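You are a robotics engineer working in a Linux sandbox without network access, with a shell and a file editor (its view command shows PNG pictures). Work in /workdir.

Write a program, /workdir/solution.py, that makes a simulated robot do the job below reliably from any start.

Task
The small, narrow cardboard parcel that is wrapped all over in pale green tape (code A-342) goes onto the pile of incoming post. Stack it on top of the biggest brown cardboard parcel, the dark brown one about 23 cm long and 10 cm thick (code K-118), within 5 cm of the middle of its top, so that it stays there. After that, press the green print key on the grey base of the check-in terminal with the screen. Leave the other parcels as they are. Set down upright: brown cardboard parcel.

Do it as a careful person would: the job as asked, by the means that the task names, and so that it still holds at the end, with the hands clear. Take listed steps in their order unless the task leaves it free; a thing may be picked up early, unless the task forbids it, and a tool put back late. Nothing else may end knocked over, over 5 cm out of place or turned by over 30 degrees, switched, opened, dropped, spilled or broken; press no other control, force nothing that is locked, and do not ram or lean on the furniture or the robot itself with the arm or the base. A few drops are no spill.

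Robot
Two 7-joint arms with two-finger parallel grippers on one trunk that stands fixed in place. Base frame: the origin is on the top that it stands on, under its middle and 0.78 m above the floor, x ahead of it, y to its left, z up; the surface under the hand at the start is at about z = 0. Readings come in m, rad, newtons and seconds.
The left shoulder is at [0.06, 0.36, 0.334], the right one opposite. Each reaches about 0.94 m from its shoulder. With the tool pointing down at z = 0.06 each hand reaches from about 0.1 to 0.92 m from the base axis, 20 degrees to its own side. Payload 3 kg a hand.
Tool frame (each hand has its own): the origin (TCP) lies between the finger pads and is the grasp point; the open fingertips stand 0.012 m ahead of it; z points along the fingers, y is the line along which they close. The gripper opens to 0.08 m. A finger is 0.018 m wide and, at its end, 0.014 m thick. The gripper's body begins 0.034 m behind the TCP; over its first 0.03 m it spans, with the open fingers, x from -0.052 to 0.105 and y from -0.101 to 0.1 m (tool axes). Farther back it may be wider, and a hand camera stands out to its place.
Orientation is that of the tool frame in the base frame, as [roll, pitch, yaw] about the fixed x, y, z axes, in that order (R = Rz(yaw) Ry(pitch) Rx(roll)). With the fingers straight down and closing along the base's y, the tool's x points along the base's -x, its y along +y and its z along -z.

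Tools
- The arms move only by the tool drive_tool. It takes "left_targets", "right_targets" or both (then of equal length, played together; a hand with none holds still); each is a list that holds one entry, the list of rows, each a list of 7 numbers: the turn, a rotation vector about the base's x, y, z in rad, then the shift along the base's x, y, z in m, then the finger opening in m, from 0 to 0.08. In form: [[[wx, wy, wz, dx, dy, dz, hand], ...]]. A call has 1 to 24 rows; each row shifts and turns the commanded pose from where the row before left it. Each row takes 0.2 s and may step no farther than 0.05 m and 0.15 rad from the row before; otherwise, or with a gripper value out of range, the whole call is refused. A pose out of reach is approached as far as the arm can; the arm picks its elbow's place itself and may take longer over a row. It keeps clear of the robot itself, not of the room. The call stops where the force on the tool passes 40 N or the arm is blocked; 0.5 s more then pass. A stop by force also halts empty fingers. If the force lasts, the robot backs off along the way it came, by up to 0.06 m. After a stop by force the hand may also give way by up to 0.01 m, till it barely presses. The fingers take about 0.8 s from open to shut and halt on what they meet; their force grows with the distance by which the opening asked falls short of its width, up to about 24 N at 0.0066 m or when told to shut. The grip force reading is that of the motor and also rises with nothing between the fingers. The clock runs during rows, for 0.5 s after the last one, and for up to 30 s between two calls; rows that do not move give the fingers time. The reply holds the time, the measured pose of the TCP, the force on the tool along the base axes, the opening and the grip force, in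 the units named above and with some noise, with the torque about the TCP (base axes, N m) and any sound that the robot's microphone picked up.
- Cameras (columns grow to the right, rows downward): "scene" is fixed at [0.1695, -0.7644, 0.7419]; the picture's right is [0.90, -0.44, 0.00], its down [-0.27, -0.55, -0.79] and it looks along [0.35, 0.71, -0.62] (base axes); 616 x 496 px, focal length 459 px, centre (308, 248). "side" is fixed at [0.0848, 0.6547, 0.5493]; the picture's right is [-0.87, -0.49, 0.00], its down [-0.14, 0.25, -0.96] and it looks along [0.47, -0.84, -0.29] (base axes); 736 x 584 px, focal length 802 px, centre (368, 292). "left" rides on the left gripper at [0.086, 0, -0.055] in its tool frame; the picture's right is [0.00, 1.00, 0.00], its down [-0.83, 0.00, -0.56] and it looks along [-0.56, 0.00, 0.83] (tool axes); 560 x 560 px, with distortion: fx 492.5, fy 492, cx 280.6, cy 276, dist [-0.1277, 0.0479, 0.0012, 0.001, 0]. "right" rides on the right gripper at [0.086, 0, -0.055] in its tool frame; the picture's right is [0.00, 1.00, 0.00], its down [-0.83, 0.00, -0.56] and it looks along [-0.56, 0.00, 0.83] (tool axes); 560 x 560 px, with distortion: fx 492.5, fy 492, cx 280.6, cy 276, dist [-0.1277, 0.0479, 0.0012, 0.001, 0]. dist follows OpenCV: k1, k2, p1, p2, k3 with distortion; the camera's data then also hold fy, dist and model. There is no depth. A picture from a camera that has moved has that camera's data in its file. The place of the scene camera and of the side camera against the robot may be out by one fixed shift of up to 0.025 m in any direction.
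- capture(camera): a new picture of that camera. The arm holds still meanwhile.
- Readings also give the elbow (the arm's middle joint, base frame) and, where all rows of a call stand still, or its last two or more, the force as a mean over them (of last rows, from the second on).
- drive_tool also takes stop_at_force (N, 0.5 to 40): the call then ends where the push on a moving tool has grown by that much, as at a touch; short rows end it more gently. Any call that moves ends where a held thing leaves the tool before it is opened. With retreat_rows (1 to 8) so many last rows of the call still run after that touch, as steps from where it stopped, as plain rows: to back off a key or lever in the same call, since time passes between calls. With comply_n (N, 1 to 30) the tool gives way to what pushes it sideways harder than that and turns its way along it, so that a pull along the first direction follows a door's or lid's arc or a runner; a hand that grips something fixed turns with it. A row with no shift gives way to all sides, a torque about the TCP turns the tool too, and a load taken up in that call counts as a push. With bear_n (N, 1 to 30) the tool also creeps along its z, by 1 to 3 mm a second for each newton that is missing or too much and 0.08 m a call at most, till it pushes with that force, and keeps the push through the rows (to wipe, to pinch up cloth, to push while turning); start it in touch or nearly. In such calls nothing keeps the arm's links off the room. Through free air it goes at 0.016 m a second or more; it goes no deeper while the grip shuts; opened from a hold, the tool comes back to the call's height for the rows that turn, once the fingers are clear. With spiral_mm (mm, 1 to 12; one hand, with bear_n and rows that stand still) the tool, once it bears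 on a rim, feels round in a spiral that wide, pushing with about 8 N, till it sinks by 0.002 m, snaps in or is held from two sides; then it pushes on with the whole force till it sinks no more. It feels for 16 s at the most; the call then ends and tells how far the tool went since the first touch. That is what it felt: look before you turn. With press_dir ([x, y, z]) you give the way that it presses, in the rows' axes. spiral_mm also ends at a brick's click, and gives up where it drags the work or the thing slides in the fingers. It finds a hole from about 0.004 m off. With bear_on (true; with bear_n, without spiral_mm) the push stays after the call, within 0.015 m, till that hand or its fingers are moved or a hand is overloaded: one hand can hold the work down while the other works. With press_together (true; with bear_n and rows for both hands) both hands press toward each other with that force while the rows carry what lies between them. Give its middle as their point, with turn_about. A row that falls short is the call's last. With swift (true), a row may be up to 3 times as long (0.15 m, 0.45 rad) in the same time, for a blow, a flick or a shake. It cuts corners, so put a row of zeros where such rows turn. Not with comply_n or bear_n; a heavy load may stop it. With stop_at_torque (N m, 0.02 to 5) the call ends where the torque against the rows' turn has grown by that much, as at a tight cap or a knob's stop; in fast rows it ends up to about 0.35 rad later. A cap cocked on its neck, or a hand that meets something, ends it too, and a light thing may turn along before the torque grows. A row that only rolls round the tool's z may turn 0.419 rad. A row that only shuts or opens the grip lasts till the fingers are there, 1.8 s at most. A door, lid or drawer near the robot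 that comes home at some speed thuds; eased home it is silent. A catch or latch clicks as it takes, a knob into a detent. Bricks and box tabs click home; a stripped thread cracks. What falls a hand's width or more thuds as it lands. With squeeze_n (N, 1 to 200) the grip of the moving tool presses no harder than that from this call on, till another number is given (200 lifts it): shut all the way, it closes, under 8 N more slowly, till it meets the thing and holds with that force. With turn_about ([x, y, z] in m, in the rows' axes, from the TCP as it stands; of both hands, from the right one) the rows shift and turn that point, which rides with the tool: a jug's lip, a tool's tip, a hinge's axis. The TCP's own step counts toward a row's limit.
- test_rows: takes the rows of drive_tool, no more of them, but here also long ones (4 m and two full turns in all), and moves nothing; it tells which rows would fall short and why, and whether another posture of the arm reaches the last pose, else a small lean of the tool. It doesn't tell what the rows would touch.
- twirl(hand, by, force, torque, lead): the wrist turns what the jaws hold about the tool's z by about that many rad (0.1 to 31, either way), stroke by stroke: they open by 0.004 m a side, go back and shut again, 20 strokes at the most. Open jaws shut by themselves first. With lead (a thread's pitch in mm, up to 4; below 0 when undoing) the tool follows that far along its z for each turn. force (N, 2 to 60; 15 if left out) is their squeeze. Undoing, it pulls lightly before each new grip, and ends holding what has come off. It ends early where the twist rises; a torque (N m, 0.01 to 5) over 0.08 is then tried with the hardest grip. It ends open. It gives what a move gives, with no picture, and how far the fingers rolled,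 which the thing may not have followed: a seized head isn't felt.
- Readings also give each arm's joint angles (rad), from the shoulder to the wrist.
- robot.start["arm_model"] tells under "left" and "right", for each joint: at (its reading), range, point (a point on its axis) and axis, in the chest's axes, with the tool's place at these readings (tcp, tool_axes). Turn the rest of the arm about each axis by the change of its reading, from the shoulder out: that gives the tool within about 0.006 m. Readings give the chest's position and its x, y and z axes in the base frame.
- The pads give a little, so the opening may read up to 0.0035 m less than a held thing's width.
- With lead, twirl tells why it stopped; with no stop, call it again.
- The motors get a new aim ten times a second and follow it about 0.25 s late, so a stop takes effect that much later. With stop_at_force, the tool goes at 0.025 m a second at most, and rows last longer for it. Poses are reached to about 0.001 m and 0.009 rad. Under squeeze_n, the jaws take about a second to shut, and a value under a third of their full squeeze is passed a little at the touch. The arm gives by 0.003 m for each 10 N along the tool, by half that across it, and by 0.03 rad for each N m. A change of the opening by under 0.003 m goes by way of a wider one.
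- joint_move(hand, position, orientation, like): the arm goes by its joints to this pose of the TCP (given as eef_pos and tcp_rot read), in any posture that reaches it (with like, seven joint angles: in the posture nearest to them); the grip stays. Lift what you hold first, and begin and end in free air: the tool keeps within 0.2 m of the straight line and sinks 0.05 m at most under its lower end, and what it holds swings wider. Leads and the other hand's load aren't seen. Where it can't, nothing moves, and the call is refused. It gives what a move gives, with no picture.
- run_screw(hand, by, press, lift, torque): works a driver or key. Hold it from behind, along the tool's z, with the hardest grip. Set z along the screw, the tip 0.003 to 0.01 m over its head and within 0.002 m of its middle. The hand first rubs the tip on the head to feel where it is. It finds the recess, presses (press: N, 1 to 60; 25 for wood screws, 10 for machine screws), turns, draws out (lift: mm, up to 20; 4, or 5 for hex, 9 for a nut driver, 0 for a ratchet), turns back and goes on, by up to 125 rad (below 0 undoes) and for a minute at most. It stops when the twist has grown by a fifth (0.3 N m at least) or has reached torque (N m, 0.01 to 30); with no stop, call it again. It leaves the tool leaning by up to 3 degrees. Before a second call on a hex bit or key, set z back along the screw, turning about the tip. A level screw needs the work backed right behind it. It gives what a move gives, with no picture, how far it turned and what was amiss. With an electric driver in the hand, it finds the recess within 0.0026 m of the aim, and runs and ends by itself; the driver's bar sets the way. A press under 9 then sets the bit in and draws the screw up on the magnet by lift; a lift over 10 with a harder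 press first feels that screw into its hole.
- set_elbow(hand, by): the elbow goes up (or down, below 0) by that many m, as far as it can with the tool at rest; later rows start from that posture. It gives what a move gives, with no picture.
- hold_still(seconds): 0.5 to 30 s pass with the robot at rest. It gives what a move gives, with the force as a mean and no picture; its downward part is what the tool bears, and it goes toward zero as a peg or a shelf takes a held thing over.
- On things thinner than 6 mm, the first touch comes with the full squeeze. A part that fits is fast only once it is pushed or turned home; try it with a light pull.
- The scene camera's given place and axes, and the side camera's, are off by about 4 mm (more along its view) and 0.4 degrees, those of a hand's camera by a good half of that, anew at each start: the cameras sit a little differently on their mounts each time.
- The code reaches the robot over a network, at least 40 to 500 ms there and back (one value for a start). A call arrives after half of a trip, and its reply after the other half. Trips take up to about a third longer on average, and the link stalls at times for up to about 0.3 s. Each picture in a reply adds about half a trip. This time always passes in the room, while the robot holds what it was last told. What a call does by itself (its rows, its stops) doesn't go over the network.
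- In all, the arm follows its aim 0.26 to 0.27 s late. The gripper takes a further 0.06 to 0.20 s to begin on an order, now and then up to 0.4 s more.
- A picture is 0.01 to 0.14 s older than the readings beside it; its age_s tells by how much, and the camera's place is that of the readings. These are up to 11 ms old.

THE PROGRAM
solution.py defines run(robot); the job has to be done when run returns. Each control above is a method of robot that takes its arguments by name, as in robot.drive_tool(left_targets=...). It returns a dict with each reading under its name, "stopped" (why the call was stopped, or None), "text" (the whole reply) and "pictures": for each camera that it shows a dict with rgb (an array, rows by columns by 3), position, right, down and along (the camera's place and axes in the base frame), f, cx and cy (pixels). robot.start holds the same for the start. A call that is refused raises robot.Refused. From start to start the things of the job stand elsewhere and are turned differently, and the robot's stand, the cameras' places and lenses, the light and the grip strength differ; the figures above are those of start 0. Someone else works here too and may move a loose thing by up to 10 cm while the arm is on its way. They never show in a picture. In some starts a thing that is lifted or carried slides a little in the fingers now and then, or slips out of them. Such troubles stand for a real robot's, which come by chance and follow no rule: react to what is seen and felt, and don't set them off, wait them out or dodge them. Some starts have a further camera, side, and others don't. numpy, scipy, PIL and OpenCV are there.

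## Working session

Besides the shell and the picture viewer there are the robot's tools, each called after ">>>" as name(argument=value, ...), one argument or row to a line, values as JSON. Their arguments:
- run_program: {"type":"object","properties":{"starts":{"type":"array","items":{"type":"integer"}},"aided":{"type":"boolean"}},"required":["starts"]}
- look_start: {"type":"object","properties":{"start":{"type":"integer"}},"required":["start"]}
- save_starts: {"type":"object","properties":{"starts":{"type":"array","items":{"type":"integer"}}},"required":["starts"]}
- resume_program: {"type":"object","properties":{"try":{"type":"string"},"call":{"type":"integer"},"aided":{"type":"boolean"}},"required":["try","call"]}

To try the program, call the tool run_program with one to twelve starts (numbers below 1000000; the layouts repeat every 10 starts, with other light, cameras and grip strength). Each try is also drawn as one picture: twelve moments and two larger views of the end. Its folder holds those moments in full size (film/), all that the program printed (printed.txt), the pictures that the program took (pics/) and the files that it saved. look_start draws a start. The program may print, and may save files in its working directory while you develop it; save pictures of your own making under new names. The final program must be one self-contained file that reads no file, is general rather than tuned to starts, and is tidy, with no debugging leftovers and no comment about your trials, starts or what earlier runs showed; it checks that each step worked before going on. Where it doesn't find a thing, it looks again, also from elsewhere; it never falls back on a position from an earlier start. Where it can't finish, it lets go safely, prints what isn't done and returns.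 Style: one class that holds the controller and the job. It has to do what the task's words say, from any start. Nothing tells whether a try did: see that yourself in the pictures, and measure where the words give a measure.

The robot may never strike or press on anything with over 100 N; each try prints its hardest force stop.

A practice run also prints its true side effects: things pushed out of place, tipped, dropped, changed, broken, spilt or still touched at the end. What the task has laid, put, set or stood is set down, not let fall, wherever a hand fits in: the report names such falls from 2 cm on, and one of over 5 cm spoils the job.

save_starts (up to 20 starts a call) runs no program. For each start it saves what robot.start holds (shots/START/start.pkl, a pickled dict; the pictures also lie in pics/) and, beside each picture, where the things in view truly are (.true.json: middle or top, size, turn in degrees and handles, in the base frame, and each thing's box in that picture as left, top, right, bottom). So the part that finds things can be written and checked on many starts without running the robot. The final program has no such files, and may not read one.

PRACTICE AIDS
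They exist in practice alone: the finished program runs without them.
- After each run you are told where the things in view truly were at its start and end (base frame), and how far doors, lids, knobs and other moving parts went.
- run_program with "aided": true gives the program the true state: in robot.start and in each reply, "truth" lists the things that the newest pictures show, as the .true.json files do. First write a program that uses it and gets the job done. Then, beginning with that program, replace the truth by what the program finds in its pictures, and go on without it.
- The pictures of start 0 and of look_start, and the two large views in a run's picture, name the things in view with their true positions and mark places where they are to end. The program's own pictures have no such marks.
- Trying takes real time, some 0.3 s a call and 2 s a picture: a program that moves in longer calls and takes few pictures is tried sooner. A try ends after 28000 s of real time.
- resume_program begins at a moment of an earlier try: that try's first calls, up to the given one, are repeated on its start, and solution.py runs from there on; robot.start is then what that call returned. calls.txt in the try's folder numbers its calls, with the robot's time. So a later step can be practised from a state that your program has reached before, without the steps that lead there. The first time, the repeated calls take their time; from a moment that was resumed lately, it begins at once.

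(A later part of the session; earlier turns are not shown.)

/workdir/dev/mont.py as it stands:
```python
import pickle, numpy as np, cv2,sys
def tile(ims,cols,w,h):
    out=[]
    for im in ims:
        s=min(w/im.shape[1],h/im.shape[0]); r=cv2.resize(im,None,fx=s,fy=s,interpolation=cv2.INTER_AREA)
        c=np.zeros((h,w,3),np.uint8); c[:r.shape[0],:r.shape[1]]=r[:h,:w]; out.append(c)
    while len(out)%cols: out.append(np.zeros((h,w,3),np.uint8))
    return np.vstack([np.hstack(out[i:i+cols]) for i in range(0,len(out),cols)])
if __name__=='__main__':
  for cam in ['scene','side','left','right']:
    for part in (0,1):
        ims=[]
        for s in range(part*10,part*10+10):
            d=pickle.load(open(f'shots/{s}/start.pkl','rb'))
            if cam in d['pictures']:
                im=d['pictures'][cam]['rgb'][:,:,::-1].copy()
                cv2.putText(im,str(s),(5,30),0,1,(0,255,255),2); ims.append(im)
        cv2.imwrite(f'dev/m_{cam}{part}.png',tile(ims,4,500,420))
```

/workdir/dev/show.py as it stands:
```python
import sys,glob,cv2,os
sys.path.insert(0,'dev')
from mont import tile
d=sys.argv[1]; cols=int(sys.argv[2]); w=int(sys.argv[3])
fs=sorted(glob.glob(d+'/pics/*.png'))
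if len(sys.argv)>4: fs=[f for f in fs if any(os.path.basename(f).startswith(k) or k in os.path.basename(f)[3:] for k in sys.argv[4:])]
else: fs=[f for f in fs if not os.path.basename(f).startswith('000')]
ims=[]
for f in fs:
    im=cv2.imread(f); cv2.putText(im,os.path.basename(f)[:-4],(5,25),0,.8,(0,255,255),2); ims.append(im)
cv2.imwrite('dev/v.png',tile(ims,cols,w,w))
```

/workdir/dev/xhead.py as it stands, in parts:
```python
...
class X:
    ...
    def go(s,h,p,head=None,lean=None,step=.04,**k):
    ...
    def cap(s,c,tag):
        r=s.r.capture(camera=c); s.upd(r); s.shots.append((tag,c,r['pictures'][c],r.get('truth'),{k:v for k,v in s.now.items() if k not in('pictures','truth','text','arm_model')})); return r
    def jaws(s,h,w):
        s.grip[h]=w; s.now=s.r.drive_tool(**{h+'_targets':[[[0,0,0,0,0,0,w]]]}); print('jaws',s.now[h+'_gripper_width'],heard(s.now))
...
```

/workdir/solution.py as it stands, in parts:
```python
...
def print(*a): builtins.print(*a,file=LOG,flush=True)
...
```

>>> run_program(
  starts=[1],
)

```text
start 1: the program ran to its end; ended at 23 s after 61 calls; force stops 0; side effects: none; picture: runs/005_start1/film.png
truly, at the start (base frame, m): cardboard parcel middle [0.234, -0.271, 0.036], turned -159.0 degrees; cardboard parcel middle [0.607, 0.227, 0.196], turned -105.0 degrees; print key middle [0.532, -0.145, 0.049], slid to -0.0 (shut 0.0, open 0.003); large padded mailer middle [0.584, 0.254, 0.122], turned -95.0 degrees; padded mailer middle [0.609, 0.222, 0.118], turned -95.0 degrees; mode dial middle [0.548, -0.262, 0.054], turned to -40.0 degrees (shut -40.0, open 40.0); undo key middle [0.532, -0.192, 0.049], slid to -0.0 (shut 0.0, open 0.003); cardboard parcel middle [0.702, 0.115, 0.056],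 turned -86.0 degrees; terminal power switch middle [0.536, -0.08, 0.048], turned to 12.0 degrees (shut -12.0, open 12.0); scanner plug middle [0.635, -0.085, 0.069], turned -90.0 degrees; parcel terminal plug middle [0.77, -0.38, 0.16], turned -90.0 degrees; dark mailing bag middle [0.52, 0.306, 0.087], turned -74.0 degrees; feed key middle [0.555, -0.5, 0.08], slid to -0.0 (shut 0.0, open 0.003); printer lid middle [0.639, -0.47, 0.085], turned to -0.0 degrees (shut 0.0, open 105.0); cardboard parcel middle [0.589, 0.306, 0.035], turned -76.0 degrees
truly, at the end (base frame, m): cardboard parcel middle [0.234, -0.271, 0.036], turned -159.0 degrees; cardboard parcel middle [0.607, 0.227, 0.196], turned -105.0 degrees; print key middle [0.532, -0.145, 0.049], slid to -0.0 (shut 0.0, open 0.003); feed key middle [0.555, -0.5, 0.08], slid to -0.0 (shut 0.0, open 0.003); large padded mailer middle [0.584, 0.254, 0.122], turned -95.0 degrees; printer lid middle [0.639, -0.47, 0.085], turned to -0.0 degrees (shut 0.0, open 105.0); padded mailer middle [0.609, 0.222, 0.118], turned -95.0 degrees; dark mailing bag middle [0.52, 0.306, 0.087], turned -74.0 degrees; parcel scale middle [0.345, -0.64, 0.19], turned -90.0 degrees; mode dial middle [0.548, -0.262, 0.054], turned to -40.0 degrees (shut -40.0, open 40.0); parcel terminal plug middle [0.77, -0.38, 0.16], turned -90.0 degrees
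truly, parts that move: print key slides from 0 (shut) to 3 (open) mm: -0 at the start, -0 to -0 on the way, -0 at the end; mode dial turns from -40 (shut) to 40 (open) degrees: -40 at the start, -40 to -40 on the way, -40 at the end; undo key slides from 0 (shut) to 3 (open) mm: -0 at the start, -0 to -0 on the way, -0 at the end; terminal power switch turns from -12 (shut) to 12 (open) degrees: 12 at the start, 12 to 12 on the way, 12 at the end; feed key slides from 0 (shut) to 3 (open) mm: -0 at the start, -0 to -0 on the way, -0 at the end; printer lid turns from 0 (shut) to 105 (open) degrees: -0 at the start, -0 to -0 on the way, -0 at the end
```

```bash
cd /workdir; d=$(ls -d runs/* | tail -1); sed -e "s/\['stopped', 'text'.*//; s/hand would fall short//; s/the arm would meet/meet/; s/reaches the last pose/RLP/g" $d/log.txt | cut -c1-260
```

```text
go r [ 0.33 -0.78  0.55] [1.3 0. ] err [-0.  4.  1.] 3.9 [ 0.1 -0.3 -0.9  1.7 -0.3  1.6 -2.1] 0.08 [] 
go l [0.35 0.   0.42] [-0.6  0. ] err [-1. -3. -0.] 6.3 [ 0.5 -0.3  0.3  2.2  0.1  1.3  0.2] 0.0801 [] 
L (0.234, -0.271) -69 0 1.7s 2 rows left : row 2 (row 2: meet the robot's body; short by 0.067 m and 0.0 rad; no clear posture RLP from here; it does with the tool turned by [-0.087, 0.244, 0.0] rad about the base axes) 
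L (0.234, -0.271) -69 0.3 1.1s 2 rows left : row 2 (row 2: meet the robot's body; short by 0.065 m and 0.0 rad; no clear posture RLP from here; it does with the tool turned by [-0.087, 0.227, -0.07] rad about the base axes) 
L (0.234, -0.271) -69 -0.3 1.1s 2 rows left : row 2 (row 2: meet the robot's body; short by 0.073 m and 0.0 rad; no clear posture RLP from here; it does with the tool turned by [-0.087, 0.227, 0.07] rad about the base axes) 
L (0.234, -0.271) -249 0 1.3s 6 rows left : row 6 (row 6: meet the robot's body; short by 0.063 m and 0.0 rad; no clear posture RLP from here; it does with the tool turned by [-0.244, 0.105, 0.0] rad about the base axes) 
L (0.234, -0.271) -249 0.3 1.3s 6 rows left : row 6 (row 6: meet the robot's body; short by 0.068 m and 0.0 rad; no clear posture RLP from here; it does with the tool turned by [-0.244, 0.105, 0.052] rad about the base axes) 
L (0.234, -0.271) -249 -0.3 1.2s 6 rows left : row 6 (row 6: meet the robot's body; short by 0.058 m and 0.0 rad; no clear posture RLP from here; it does with the tool turned by [-0.244, 0.105, -0.052] rad about the base axes) 
L (0.26, -0.291) 12 0 0.9s 3 rows left : row 3 (row 3: meet the robot's body; short by 0.031 m and 0.0 rad; another posture of the arm RLP) 
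L (0.26, -0.291) 12 0.3 1.0s 3 rows left : row 3 (row 3: meet the robot's body; short by 0.079 m and 0.0 rad; no clear posture RLP from here; it does with the tool turned by [-0.419, 0.297, -0.105] rad about the base axes) 
L (0.26, -0.291) 12 -0.3 0.5s 3 rows every row is in reach 
L (0.26, -0.291) -168 0 0.5s 4 rows every row is in reach 
L (0.26, -0.291) -168 0.3 0.5s 4 rows every row is in reach 
L (0.26, -0.291) -168 -0.3 0.5s 4 rows every row is in reach 
L (0.32, -0.404) 15 0 0.5s 3 rows every row is in reach 
L (0.32, -0.404) 15 0.3 0.9s 3 rows every row is in reach 
L (0.32, -0.404) 15 -0.3 1.2s 3 rows left : row 2, 3 (row 2: the arm is stretched; short by 0.008 m and 0.017 rad; no clear posture RLP from here; it does with the tool turned by [-0.489, -0.122, 0.157] rad about the base axes) 
L (0.32, -0.404) -165 0 0.5s 4 rows every row is in reach 
L (0.32, -0.404) -165 0.3 1.3s 4 rows left : row 3, 4 (row 3: the arm is stretched; short by 0.006 m and 0.035 rad; no clear posture RLP from here; it does with the tool turned by [-0.244, -0.454, 0.105] rad about the base axes) 
L (0.32, -0.404) -165 -0.3 0.5s 4 rows every row is in reach 
L (0.285, -0.417) 48 0 1.0s 3 rows left : row 3 (row 3: meet the other arm; short by 0.09 m and 0.0 rad; no clear posture RLP from here; it does with the tool turned by [-0.524, -0.035, 0.0] rad about the base axes) 
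L (0.285, -0.417) 48 0.3 1.0s 3 rows left : row 2, 3 (row 2: meet the other arm; short by 0.066 m and 0.192 rad; no clear posture RLP from here) 
L (0.285, -0.417) 48 -0.3 0.5s 3 rows every row is in reach 
L (0.285, -0.417) -132 0 1.1s 4 rows left : row 4 (row 4: the arm is stretched; short by 0.031 m and 0.0 rad; no clear posture RLP from here; it does with the tool turned by [-0.349, -0.384, 0.0] rad about the base axes) 
L (0.285, -0.417) -132 0.3 0.5s 4 rows every row is in reach 
L (0.285, -0.417) -132 -0.3 1.0s 4 rows left : row 3, 4 (row 3: the arm is stretched; short by 0.051 m and 0.175 rad; no clear posture RLP from here) 
L (0.362, -0.417) 46 0 0.8s 3 rows left : row 2, 3 (row 2: the arm is stretched; short by 0.033 m and 0.105 rad; no clear posture RLP from here) 
L (0.362, -0.417) 46 0.3 0.9s 3 rows left : row 2, 3 (row 2: the arm is stretched; short by 0.058 m and 0.175 rad; no clear posture RLP from here) 
L (0.362, -0.417) 46 -0.3 0.9s 3 rows left : row 3 (row 3: the arm is stretched; short by 0.039 m and 0.0 rad; no clear posture RLP from here; it does with the tool turned by [-0.349, -0.367, 0.157] rad about the base axes) 
L (0.362, -0.417) -134 0 0.9s 4 rows left : row 3, 4 (row 3: the arm is stretched; short by 0.032 m and 0.105 rad; no clear posture RLP from here) 
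L (0.362, -0.417) -134 0.3 1.7s 4 rows left : row 4 (row 4: the arm is stretched; short by 0.05 m and 0.0 rad; no clear posture RLP from here; it does with the tool turned by [-0.506, 0.0, 0.105] rad about the base axes) 
L (0.362, -0.417) -134 -0.3 0.9s 4 rows left : row 3, 4 (row 3: the arm is stretched; short by 0.078 m and 0.279 rad; no clear posture RLP from here) 
go l [0.42 0.25 0.5 ] [0 0] err [2. 3. 3.] 14.1 [ 0.2 -0.6  0.   2.2  0.   1.5  0.3] 0.0801 [] 
go r [ 0.42 -0.4   0.45] [0 0] err [ 1. -3. -2.] 17.4 [-0.1 -0.6 -0.   2.4 -0.   1.4 -0.1] 0.08 [] 
R (0.32, -0.404) 15 0 1.3s 2 rows right : row 1, 2 (row 1: meet the robot's body; short by 0.015 m and 0.017 rad; another posture of the arm RLP) 
R (0.32, -0.404) 15 0.4 0.7s 2 rows right : row 1, 2 (row 1: meet the robot's body; short by 0.092 m and 0.157 rad; another posture of the arm RLP) 
R (0.32, -0.404) 15 -0.4 0.4s 2 rows every row is in reach 
R (0.32, -0.404) -165 0 1.0s 5 rows right : row 5 (row 5: meet the robot's body; short by 0.113 m and 0.0 rad; another posture of the arm RLP) 
R (0.32, -0.404) -165 0.4 0.4s 5 rows every row is in reach 
R (0.32, -0.404) -165 -0.4 0.8s 5 rows right : row 4, 5 (row 4: joint 2, 4 at its end (1 is at the shoulder); short by 0.049 m and 0.471 rad; another posture of the arm RLP) 
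R (0.32, -0.404) 195 0 1.0s 6 rows right : row 5, 6 (row 5: meet the robot's body; short by 0.008 m and 0.105 rad; another posture of the arm RLP) 
R (0.32, -0.404) 195 0.4 0.5s 6 rows every row is in reach 
R (0.32, -0.404) 195 -0.4 0.8s 6 rows right : row 4, 5, 6 (row 4: meet the robot's body; short by 0.022 m and 0.244 rad; another posture of the arm RLP) 
R (0.285, -0.417) 48 0 0.7s 3 rows right : row 2, 3 (row 2: meet the robot's body; short by 0.047 m and 0.122 rad; another posture of the arm RLP) 
R (0.285, -0.417) 48 0.4 0.7s 3 rows right : row 2, 3 (row 2: joint 2, 4 at its end (1 is at the shoulder); short by 0.082 m and 0.244 rad; another posture of the arm RLP) 
R (0.285, -0.417) 48 -0.4 0.5s 3 rows every row is in reach 
R (0.285, -0.417) -132 0 0.9s 4 rows right : row 3, 4 (row 3: meet the robot's body; short by 0.056 m and 0.419 rad; another posture of the arm RLP) 
R (0.285, -0.417) -132 0.4 0.4s 4 rows every row is in reach 
R (0.285, -0.417) -132 -0.4 0.8s 4 rows right : row 3, 4 (row 3: joint 2, 4 at its end (1 is at the shoulder); short by 0.039 m and 0.297 rad; another posture of the arm RLP) 
R (0.362, -0.417) 46 0 0.4s 3 rows every row is in reach 
R (0.362, -0.417) 46 0.4 0.7s 3 rows every row is in reach 
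R (0.362, -0.417) 46 -0.4 0.4s 3 rows every row is in reach 
R (0.362, -0.417) -134 0 0.9s 4 rows every row is in reach 
R (0.362, -0.417) -134 0.4 0.4s 4 rows every row is in reach 
R (0.362, -0.417) -134 -0.4 0.4s 4 rows every row is in reach 
R (0.234, -0.271) -69 0 0.7s 3 rows right : row 2, 3 (row 2: joint 4 at its end (1 is at the shoulder); short by 0.093 m and 0.314 rad; no clear posture RLP from here; it does with the tool turned by [-0.087, 0.244, 0.0] rad about the base axes) 
R (0.234, -0.271) -69 0.4 0.6s 3 rows right : row 2, 3 (row 2: joint 2, 4 at its end (1 is at the shoulder); short by 0.132 m and 0.471 rad; no clear posture RLP from here; it does with the tool turned by [-0.087, 0.227, -0.105] rad about the base axes) 
R (0.234, -0.271) -69 -0.4 0.8s 3 rows right : row 2, 3 (row 2: meet the robot's body; short by 0.066 m and 0.227 rad; no clear posture RLP from here; it does with the tool turned by [-0.087, 0.227, 0.105] rad about the base axes) 
R (0.234, -0.271) 111 0 0.8s 4 rows right : row 3, 4 (row 3: joint 2, 4 at its end (1 is at the shoulder); short by 0.088 m and 0.471 rad; no clear posture RLP from here; it does with the tool turned by [-0.244, 0.105, 0.0] rad about the base axes) 
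R (0.234, -0.271) 111 0.4 0.8s 4 rows right : row 2, 3, 4 (row 2: joint 2, 4 at its end (1 is at the shoulder); short by 0.007 m and 0.035 rad; no clear posture RLP from here; it does with the tool turned by [-0.087, 0.227, 0.105] rad about the base axes) 
R (0.234, -0.271) 111 -0.4 0.9s 4 rows right : row 3, 4 (row 3: meet the robot's body; short by 0.055 m and 0.297 rad; no clear posture RLP from here; it does with the tool turned by [-0.227, 0.087, -0.07] rad about the base axes) 
```

```bash
cd /workdir; cat > dev/data.py <<'E'
import pickle,glob,numpy as np,cv2,sys
sys.path.insert(0,'/workdir/dev')
from mont import tile
def load(pat='runs/00[4]*'):
    out=[]
    for d in sorted(glob.glob('/workdir/'+pat)):
        try: sh=pickle.load(open(d+'/shots.pkl','rb'))
        except Exception: continue
        for i,s in enumerate(sh):
            tag,cam,pic,tr,now=s; tr=tr or []
            g=[t for t in tr if t['name']=='cardboard parcel' and abs(t['size'][0]-.067)<.002]
            b=[t for t in tr if t['name']=='cardboard parcel' and t['size'][1]>.2]
            k=[t for t in tr if t['name']=='print key']
            out.append(dict(run=d.split('/')[-1],i=i,tag=tag,cam=cam,pic=pic,g=g[0] if g else None,b=b[0] if b else None,k=k[0] if k else None,now=now))
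    return out
def proj(pic,P):
    P=np.asarray(P,float)-pic['position']; c=P@np.array([pic['right'],pic['down'],pic['along']]).T
    x,y=c[...,0]/c[...,2],c[...,1]/c[...,2]
    k1,k2,p1,p2,k3=pic.get('dist',np.zeros(5)); r=x*x+y*y; s=1+r*(k1+r*(k2+r*k3))
    return np.stack([pic['f']*(x*s+2*p1*x*y+p2*(r+2*x*x))+pic['cx'],pic.get('fy',pic['f'])*(y*s+p1*(r+2*y*y)+2*p2*x*y)+pic['cy']],-1)
def at(pic,P,r=3):
    u,v=np.round(proj(pic,P)).astype(int); h,w=pic['rgb'].shape[:2]
    if not(r<=u<w-r and r<=v<h-r): return None
    return pic['rgb'][v-r:v+r+1,u-r:u+r+1].reshape(-1,3).mean(0)
E
python3 - <<'E'
import sys; sys.path.insert(0,'dev')
from data import *
def f(c): return '%-14s a=%5.2f b=%5.2f'%(np.round(c).astype(int),np.log((c[1]+4)/(c[0]+4)),np.log((c[1]+4)/(c[2]+4))) if c is not None else '-'
D=load()
for s in D:
    if s['tag']=='survey' and s['i']==0:
        c=np.array(s['g']['centre']); k=np.array(s['k']['centre'])
        print(s['run'],'top',f(at(s['pic'],c+[0,0,.035],8)),'| wood',f(at(s['pic'],[.42,-.36,0])),'| key',f(at(s['pic'],k+[0,0,.005])),'| base',f(at(s['pic'],k+[.04,-.03,0])))
for s in D:
    if s['tag']=='pile' and s['i']==1:
        c=np.array(s['b']['centre'])
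        print(s['run'],'brown',f(at(s['pic'],c+[0,0.04,.04],8)),'| label',f(at(s['pic'],c+[-0.03,-.04,0.04])),'| wood',f(at(s['pic'],c*[0,1,0]+[.44,-.235,0])))
# colour of the same things in all 20 scene pictures
import json
for n in range(20):
    d=pickle.load(open(f'shots/{n}/start.pkl','rb')); th=json.load(open(f'shots/{n}/pics/000_scene.true.json'))['things']
    g=[t for t in th if t.get('size',[0])[0]==.067]; 
    if g:
        l,t,r,b=g[0]['box']; im=d['pictures']['scene']['rgb'][t:b,l:r].reshape(-1,3).astype(float); v=im[:,1]; c=np.median(im[(v>np.percentile(v,80))],0)
        print(n,f(c),end=' ; ' if n%3<2 else '\n')
E
```

```text
004_start0 top [128 149 115]  a= 0.14 b= 0.25 | wood [68 46 14]     a=-0.35 b= 1.00 | key [54 80 63]     a= 0.38 b= 0.23 | base [137 144 135]  a= 0.04 b= 0.06
004_start1 top [80 92 73]     a= 0.13 b= 0.22 | wood [57 37  9]     a=-0.39 b= 1.15 | key [33 51 41]     a= 0.38 b= 0.20 | base [91 93 92]     a= 0.02 b= 0.02
004_start2 top [107 120  97]  a= 0.11 b= 0.21 | wood [79 52 15]     a=-0.40 b= 1.06 | key [46 67 55]     a= 0.35 b= 0.18 | base [120 122 120]  a= 0.01 b= 0.01
004_start4 top [108 125 100]  a= 0.14 b= 0.22 | wood [75 51 17]     a=-0.36 b= 0.98 | key [52 75 62]     a= 0.35 b= 0.18 | base [131 136 134]  a= 0.03 b= 0.02
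004_start5 top [102 118  95]  a= 0.14 b= 0.21 | wood [80 54 17]     a=-0.37 b= 1.02 | key [46 68 56]     a= 0.36 b= 0.18 | base [119 123 122]  a= 0.03 b= 0.01
004_start6 top [114 125 100]  a= 0.10 b= 0.22 | wood [84 54 17]     a=-0.41 b= 1.03 | key [52 73 60]     a= 0.32 b= 0.19 | base [131 130 127]  a=-0.01 b= 0.02
004_start7 top [ 99 113  90]  a= 0.12 b= 0.22 | wood [76 51 15]     a=-0.38 b= 1.06 | key [44 64 52]     a= 0.36 b= 0.19 | base [114 117 115]  a= 0.02 b= 0.01
004_start8 top [ 95 115  95]  a= 0.18 b= 0.18 | wood [77 55 20]     a=-0.31 b= 0.91 | key [52 79 67]     a= 0.40 b= 0.15 | base [132 142 143]  a= 0.07 b=-0.00
004_start0 brown [53 54 41]     a= 0.00 b= 0.25 | label [113 135 159]  a= 0.17 b=-0.16 | wood [72 53 19]     a=-0.30 b= 0.93
004_start1 brown [52 46 31]     a=-0.11 b= 0.37 | label [103 110 120]  a= 0.07 b=-0.08 | wood [74 49 13]     a=-0.40 b= 1.11
004_start2 brown [50 47 34]     a=-0.05 b= 0.30 | label [103 117 135]  a= 0.12 b=-0.14 | wood [75 53 18]     a=-0.34 b= 0.94
004_start4 brown [49 44 30]     a=-0.10 b= 0.34 | label [100 109 121]  a= 0.09 b=-0.10 | wood [74 50 16]     a=-0.38 b= 0.98
004_start5 brown [40 38 28]     a=-0.03 b= 0.27 | label [ 80  93 109]  a= 0.14 b=-0.15 | wood [55 39 12]     a=-0.32 b= 0.96
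004_start6 brown [58 55 41]     a=-0.05 b= 0.28 | label [104 117 135]  a= 0.12 b=-0.14 | wood [72 51 20]     a=-0.33 b= 0.82
004_start7 brown [39 37 26]     a=-0.07 b= 0.30 | label [ 80  90 105]  a= 0.11 b=-0.15 | wood [59 40 11]     a=-0.37 b= 1.06
004_start8 brown [47 43 30]     a=-0.09 b= 0.33 | label [ 94 103 117]  a= 0.09 b=-0.12 | wood [62 41 11]     a=-0.38 b= 1.13
0 [112 133 106]  a= 0.17 b= 0.22 ; 1 [89 98 76]     a= 0.09 b= 0.24 ; 2 [117 130 106]  a= 0.10 b= 0.20
3 [ 97 111  93]  a= 0.13 b= 0.17 ; 4 [105 119  93]  a= 0.12 b= 0.24 ; 5 [105 116  90]  a= 0.10 b= 0.24
6 [118 135 111]  a= 0.13 b= 0.19 ; 7 [101 118 101]  a= 0.15 b= 0.15 ; 8 [84 98 81]     a= 0.15 b= 0.18
9 [ 83 105  87]  a= 0.23 b= 0.18 ; 10 [110 126  98]  a= 0.13 b= 0.24 ; 11 [83 96 78]     a= 0.14 b= 0.20
12 [ 97 113  98]  a= 0.15 b= 0.14 ; 13 [129 142 119]  a= 0.09 b= 0.17 ; 14 [102 113  89]  a= 0.10 b= 0.23
15 [ 99 111  84]  a= 0.11 b= 0.27 ; 16 [101 118 101]  a= 0.15 b= 0.15 ; 17 [ 98 113  92]  a= 0.14 b= 0.20
18 [ 93 114  93]  a= 0.20 b= 0.20 ; 19 [104 117  96]  a= 0.11 b= 0.19 ; 
```

```bash
cd /workdir; sed -n 1,24p runs/004_start4/calls.txt | tr '\n' ';'; cat dev/xhead.py > solution.py; cat >> solution.py <<'E'
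import builtins
LOG=open('log.txt','w')
def print(*a): builtins.print(*a,file=LOG,flush=True)
def roll(x,h,axis,ang):
    n=int(np.ceil(abs(ang)/.12)); x.now=x.r.drive_tool(**{h+'_targets':[[[*(np.array(axis)*ang/n).tolist(),0,0,0,x.grip[h]]]*n]}); print(x.now['stopped'],x.now[h+'_tcp_rot'])
def looks(x,tag):
    x.go('left',[.4,.15,.45],0,0)
    x.go('right',[.42,-.45,.5],0,-.3);x.go('right',[.42,-.30,.40],0,-.55); x.cap('right',tag); print(x.g)
    c=np.array(x.g['centre'])
    x.go('right',[c[0]+.05,c[1]-.1,.27],.6,-.3); x.cap('right',tag)
    x.go('right',[c[0]+.1,c[1]+.1,.27],-.5,-.6); x.cap('right',tag)
    x.go('right',[.42,-.45,.5],0,0); x.go('right',[.33,-.78,.55],1.3,0)
def run(robot):
    x=X(robot)
    try:
        x.go('right',[.42,-.30,.47],0,-.55); x.cap('right','survey')
        for it,(ax,ang) in enumerate((('x',1.25),('x',1.25),('x',1.25))):
            c=np.array(x.g['centre']); hd=-np.pi/2 if it else np.radians(x.g['yaw']+90)
            if it:
                pic=x.shots[-3][2]; im=pic['rgb'].astype(float)+4
                import cv2
                m=((np.log(im[...,1]/im[...,2])<.62)).astype(np.uint8); m=cv2.morphologyEx(m,cv2.MORPH_OPEN,np.ones((9,9)))
                q=np.array([pic['right'],pic['down'],pic['along']])@(c-pic['position']); u=q[:2]/q[2]*pic['f']+[pic['cx'],pic['cy']]
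                n,lab=cv2.connectedComponents(m); yy,xx=np.nonzero(lab==lab[int(u[1]),int(u[0])])
                (_,_),(w,hh),an=cv2.minAreaRect(np.c_[xx,yy].astype(np.float32)); an=np.radians(an+(90 if hh>w else 0))
                hd=np.arctan2(np.cos(an),np.sin(an)); hd=(hd+2.8)%np.pi-2.8; print('hd',hd)
            x.go('right',[.33,-.78,.55],1.3,0); x.go('left',[.35,0,.42],hd/2,0)
            x.go('left',[c[0],c[1],.19],hd,0); x.cap('left','hover')
            x.go('left',[c[0],c[1],.11]);x.go('left',[c[0],c[1],.046],step=.015,stop_at_force=8); x.jaws('left',0)
            x.go('left',[c[0],c[1],.13]); x.go('left',[.30,-.27,.125],-np.pi/2,0)
            roll(x,'left',[0,1,0],ang); x.cap('scene','held'); x.jaws('left',.08)
            x.now=robot.drive_tool(left_targets=[[[0,0,0,0.01,0,.03,.08]]*5]); roll(x,'left',[0,1,0],-ang)
            looks(x,'tumbled%d'%it)
    finally: pickle.dump(x.shots,open('shots.pkl','wb'))
E
```

```text
1 1.9 s drive_tool;2 2.0 s capture;3 3.6 s drive_tool;4 3.8 s capture;5 5.2 s drive_tool;6 5.4 s capture;7 9.0 s drive_tool;8 11.4 s drive_tool;9 14.0 s drive_tool;10 14.2 s capture;11 15.6 s drive_tool;12 15.7 s capture;13 19.0 s drive_tool;14 20.6 s drive_tool;15 20.8 s capture;16 22.2 s drive_tool;17 24.1 s drive_tool;18 26.5 s drive_tool;19 26.7 s capture;20 28.7 s drive_tool;21 31.2 s drive_tool;22 34.5 s drive_tool;23 34.7 s capture;24 36.9 s drive_tool;
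```

>>> run_program(
  starts=[4],
  aided=true,
)

```text
start 4: the program ran to its end; ended at 139 s after 74 calls; force stops 0; side effects: box green tape was dropped, not set down; picture: runs/006_start4/film.png
truly, at the start (base frame, m): cardboard parcel middle [0.34, -0.271, 0.036], turned -141.0 degrees; cardboard parcel middle [0.607, 0.227, 0.196], turned -105.0 degrees; print key middle [0.532, -0.145, 0.049], slid to -0.0 (shut 0.0, open 0.003); large padded mailer middle [0.584, 0.254, 0.122], turned -95.0 degrees; padded mailer middle [0.609, 0.222, 0.118], turned -95.0 degrees; mode dial middle [0.548, -0.262, 0.054], turned to -40.0 degrees (shut -40.0, open 40.0); undo key middle [0.532, -0.192, 0.049], slid to -0.0 (shut 0.0, open 0.003)
truly, at the end (base frame, m): cardboard parcel middle [0.269, -0.272, 0.036], turned -179.0 degrees; cardboard parcel middle [0.607, 0.227, 0.196], turned -105.0 degrees; print key middle [0.532, -0.145, 0.049], slid to -0.0 (shut 0.0, open 0.003); large padded mailer middle [0.584, 0.254, 0.122], turned -95.0 degrees; padded mailer middle [0.609, 0.222, 0.118], turned -95.0 degrees; dark mailing bag middle [0.52, 0.306, 0.087], turned -74.0 degrees; cardboard parcel middle [0.442, 0.318, 0.04], turned -65.0 degrees
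truly, parts that move: print key slides from 0 (shut) to 3 (open) mm: -0 at the start, -0 to -0 on the way, -0 at the end; mode dial turns from -40 (shut) to 40 (open) degrees: -40 at the start, -40 to -40 on the way, -40 at the end; undo key slides from 0 (shut) to 3 (open) mm: -0 at the start, -0 to -0 on the way, -0 at the end; terminal power switch turns from -12 (shut) to 12 (open) degrees: 12 at the start, 12 to 12 on the way, 12 at the end; feed key slides from 0 (shut) to 3 (open) mm: -0 at the start, -0 to -0 on the way, -0 at the end; printer lid turns from 0 (shut) to 105 (open) degrees: -0 at the start, -0 to -0 on the way, -0 at the end
```

```bash
cd /workdir; d=$(ls -d runs/* | tail -1); grep -v '^go' $d/log.txt | cut -c1-200; python3 dev/show.py $d 5 400
```

```text
jaws 0.0671 []
None [-1.894, 0.007, 1.572]
   G now [0.288, -0.27, 0.12] 180.0 71
jaws 0.0801 []
None [3.14, 0.004, 1.569]
   G now [0.266, -0.27, 0.036] 179.0 0
{'name': 'cardboard parcel', 'centre': [0.266, -0.27, 0.036], 'size': [0.067, 0.135, 0.071], 'yaw': 179.0, 'tilt': 0, 'foot_top_z': [0.0, 0.071]}
hd -1.5707963267948966
jaws 0.067 []
None [-1.89, 0.004, 1.566]
   G now [0.291, -0.271, 0.124] 177.0 72
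jaws 0.08 []
None [3.138, -0.002, 1.569]
   G now [0.266, -0.262, 0.036] 179.0 0
{'name': 'cardboard parcel', 'centre': [0.266, -0.262, 0.036], 'size': [0.067, 0.135, 0.071], 'yaw': 179.0, 'tilt': 0, 'foot_top_z': [0.0, 0.071]}
hd -1.613024732297359
jaws 0.0673 []
None [-1.894, -0.003, 1.571]
   G now [0.29, -0.273, 0.121] -175.0 71
jaws 0.0799 []
None [3.135, 0.004, 1.576]
   G now [0.269, -0.272, 0.036] -179.0 0
{'name': 'cardboard parcel', 'centre': [0.269, -0.272, 0.036], 'size': [0.067, 0.135, 0.071], 'yaw': -179.0, 'tilt': 0, 'foot_top_z': [0.0, 0.071]}
```

View /workdir/dev/v.png

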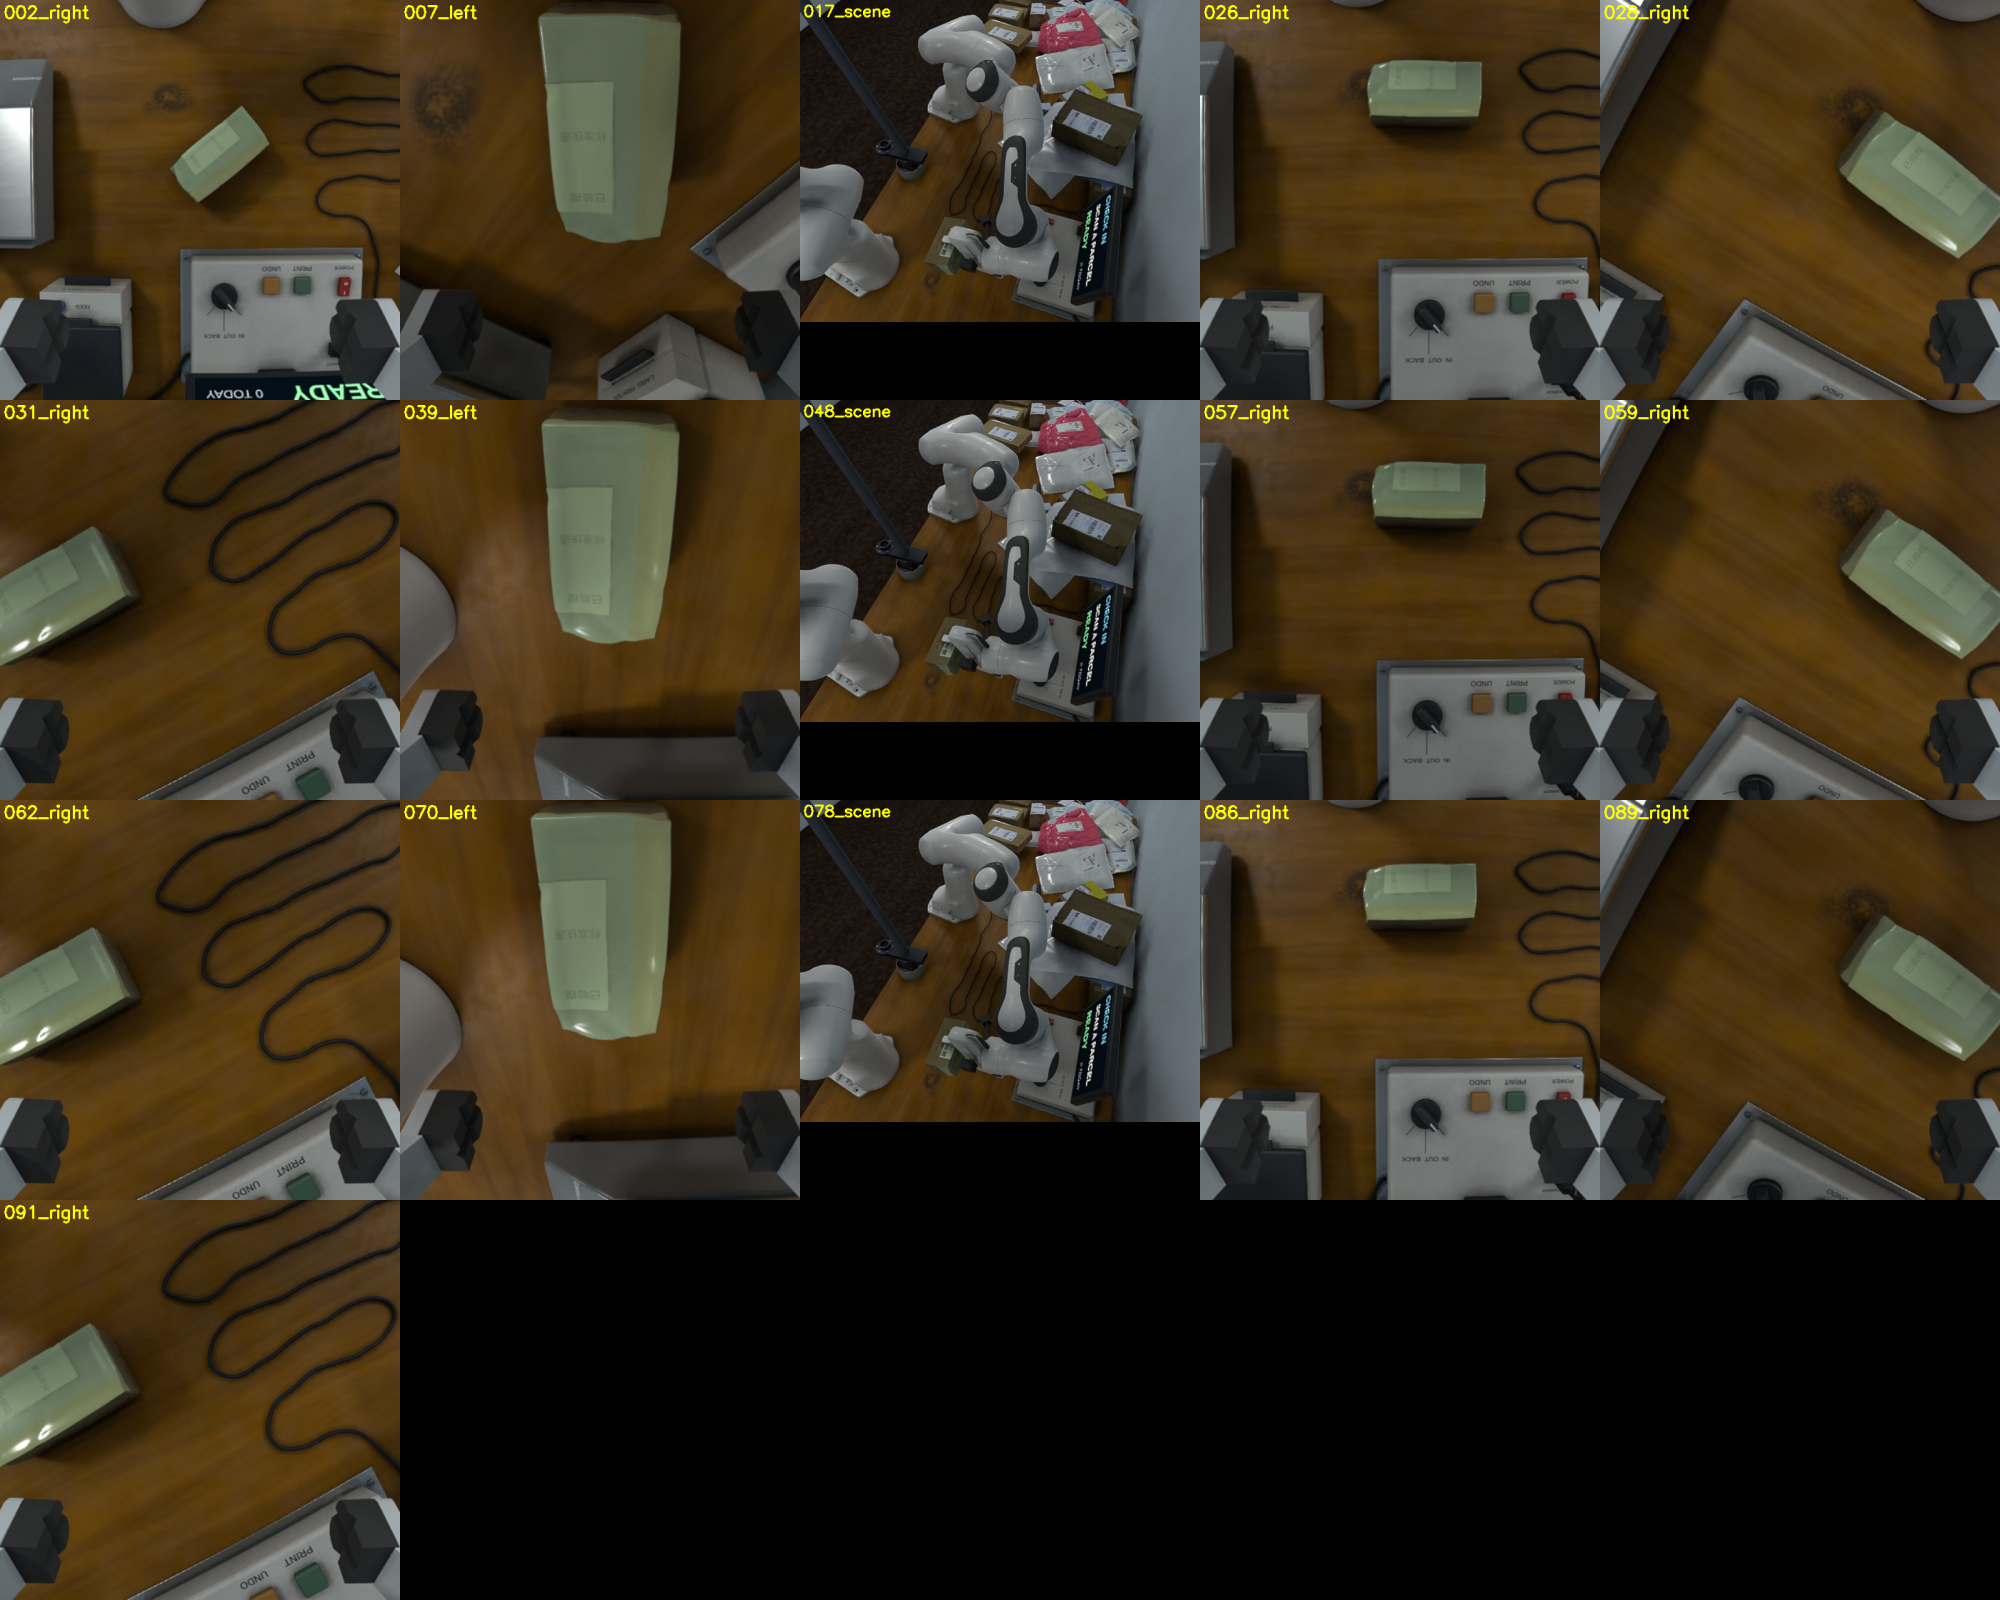

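```bash
cd /workdir; cat dev/xhead.py > solution.py; cat >> solution.py <<'E'
import builtins
LOG=open('log.txt','w')
def print(*a): builtins.print(*a,file=LOG,flush=True)
def drag(x,d,n,hd,lean,w=0.):
    c=np.array(x.g['centre']); x.grip['left']=w
    x.go('left',[c[0],c[1],.12],hd,lean); x.go('left',[c[0],c[1],.07],step=.004,stop_at_force=2)
    k=int(np.linalg.norm(d)/.008)
    x.now=r=x.r.drive_tool(left_targets=[[[0,0,0,0,0,0,w]]*3+[[0,0,0,d[0]/k,d[1]/k,0,w]]*k+[[0,0,0,0,0,0,w]]*2],bear_n=n)
    print('DRAG',np.round(d,3),n,w,'tcp moved',np.round(r['left_eef_pos']-c,3),r['left_wrist_force'],r['stopped'])
    p=r['left_eef_pos']; x.go('left',[p[0],p[1],.16],step=.02); x.cap('left','d'); x.cap('scene','d'); print('   parcel moved',np.round(x.g['centre']-c,3),x.g['yaw'],x.g['tilt'])
def run(robot):
    x=X(robot)
    x.go('right',[.33,-.78,.55],1.3,0); x.go('left',[.35,0,.42],-.6,0)
    def ax(): a=np.radians(x.g['yaw']); return np.array([np.cos(a),np.sin(a)]),np.array([np.sin(a),-np.cos(a)])
    drag(x,ax()[1]*.07,5,-2.8,0)
    drag(x,-ax()[0]*.06,5,-2.8,0)
    drag(x,-ax()[1]*.08,3,-1.3,.4)
    drag(x,-ax()[0]*.05,3,-1.3,.4)
    drag(x,ax()[1]*.08,8,-1.3,.4)
    drag(x,ax()[0]*.06,8,-1.3,0,.03)
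E
```

```text
(no output)
```

>>> run_program(
  starts=[1],
  aided=true,
)

```text
start 1: the program ran to its end; ended at 70 s after 38 calls; force stops 0; side effects: none; picture: runs/007_start1/film.png
truly, at the start (base frame, m): cardboard parcel middle [0.234, -0.271, 0.036], turned -159.0 degrees; cardboard parcel middle [0.607, 0.227, 0.196], turned -105.0 degrees; print key middle [0.532, -0.145, 0.049], slid to -0.0 (shut 0.0, open 0.003); large padded mailer middle [0.584, 0.254, 0.122], turned -95.0 degrees; padded mailer middle [0.609, 0.222, 0.118], turned -95.0 degrees; mode dial middle [0.548, -0.262, 0.054], turned to -40.0 degrees (shut -40.0, open 40.0); undo key middle [0.532, -0.192, 0.049], slid to -0.0 (shut 0.0, open 0.003); cardboard parcel middle [0.702, 0.115, 0.056], turned -86.0 degrees; terminal power switch middle [0.536, -0.08, 0.048], turned to 12.0 degrees (shut -12.0, open 12.0); scanner plug middle [0.635, -0.085, 0.069], turned -90.0 degrees; parcel terminal plug middle [0.77, -0.38, 0.16], turned -90.0 degrees; dark mailing bag middle [0.52, 0.306, 0.087], turned -74.0 degrees; feed key middle [0.555, -0.5, 0.08], slid to -0.0 (shut 0.0, open 0.003); printer lid middle [0.639, -0.47, 0.085], turned to -0.0 degrees (shut 0.0, open 105.0); cardboard parcel middle [0.589, 0.306, 0.035], turned -76.0 degrees
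truly, at the end (base frame, m): cardboard parcel middle [0.197, -0.207, 0.036], turned -150.0 degrees; cardboard parcel middle [0.607, 0.227, 0.196], turned -105.0 degrees; print key middle [0.532, -0.145, 0.049], slid to -0.0 (shut 0.0, open 0.003); scanner cord middle [0.327, 0.025, 0.01]; undo key middle [0.532, -0.192, 0.049], slid to -0.0 (shut 0.0, open 0.003); mode dial middle [0.548, -0.262, 0.054], turned to -40.0 degrees (shut -40.0, open 40.0); terminal power switch middle [0.536, -0.08, 0.048], turned to 12.0 degrees (shut -12.0, open 12.0)
truly, parts that move: print key slides from 0 (shut) to 3 (open) mm: -0 at the start, -0 to -0 on the way, -0 at the end; mode dial turns from -40 (shut) to 40 (open) degrees: -40 at the start, -40 to -40 on the way, -40 at the end; undo key slides from 0 (shut) to 3 (open) mm: -0 at the start, -0 to -0 on the way, -0 at the end; terminal power switch turns from -12 (shut) to 12 (open) degrees: 12 at the start, 12 to 12 on the way, 12 at the end; feed key slides from 0 (shut) to 3 (open) mm: -0 at the start, -0 to -0 on the way, -0 at the end; printer lid turns from 0 (shut) to 105 (open) degrees: -0 at the start, -0 to -0 on the way, -0 at the end; parcel scale tare button slides from 0 (shut) to 2 (open) mm: -0 at the start, -0 to -0 on the way, -0 at the end
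```

```bash
cd /workdir; d=$(ls -d runs/* | tail -1); grep -v '^go\|G now' $d/log.txt | cut -c1-200; grep stopped $d/log.txt | cut -c1-100
```

```text
DRAG [-0.025  0.065] 5 0.0 tcp moved [-0.023  0.064  0.047] [0.4, -2.5, 4.0] None
   parcel moved [-0.023  0.006  0.   ] -159.0 0
DRAG [0.056 0.022] 5 0.0 tcp moved [0.054 0.023 0.047] [-2.7, -1.6, 5.7] None
   parcel moved [0.05  0.019 0.   ] -158.0 0
DRAG [ 0.03  -0.074] 3 0.0 tcp moved [ 0.03  -0.075  0.05 ] [1.5, -1.3, 1.8] None
   parcel moved [ 0.003 -0.01   0.   ] -158.0 0
DRAG [0.046 0.019] 3 0.0 tcp moved [0.047 0.015 0.053] [-0.2, -1.7, 3.8] None
   parcel moved [0.013 0.002 0.   ] -158.0 0
DRAG [-0.03   0.074] 8 0.0 tcp moved [-0.029  0.064  0.05 ] [2.6, -6.7, 17.5] None
   parcel moved [-0.027  0.066  0.   ] -157.0 0
DRAG [-0.055 -0.023] 8 0.03 tcp moved [-0.053 -0.024  0.048] [3.3, 1.7, 8.2] None
   parcel moved [-0.053 -0.019  0.   ] -150.0 0
go l [ 0.234 -0.271  0.07 ] [-2.8  0. ] err [ 0. -1. 13.] 14.0 [ 0.9  0.7  0.5  1.8 -0.5  0.8 -1.2] 
go l [ 0.211 -0.265  0.07 ] [-2.8  0. ] err [-0.  2. 13.] 23.7 [ 0.8  0.7  0.5  1.8 -0.5  0.7 -1.2] 
go l [ 0.261 -0.246  0.07 ] [-1.3  0.4] err [-0. -0. 16.] 35.6 [ 1.1  0.6  0.1  2.1 -0.2  0.   0.1] 
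go l [ 0.264 -0.256  0.07 ] [-1.3  0.4] err [ 0. -3. 16.] 45.4 [ 1.1  0.6  0.1  2.1 -0.2  0.1  0.1] 
go l [ 0.277 -0.254  0.07 ] [-1.3  0.4] err [-1. -2. 16.] 54.2 [ 1.1  0.6  0.1  2.1 -0.2  0.1  0.1] 
go l [ 0.25  -0.188  0.07 ] [-1.3  0. ] err [ 1. -0. 13.] 64.7 [ 1.   0.5  0.2  2.1 -0.2  0.6  0.1] 
```

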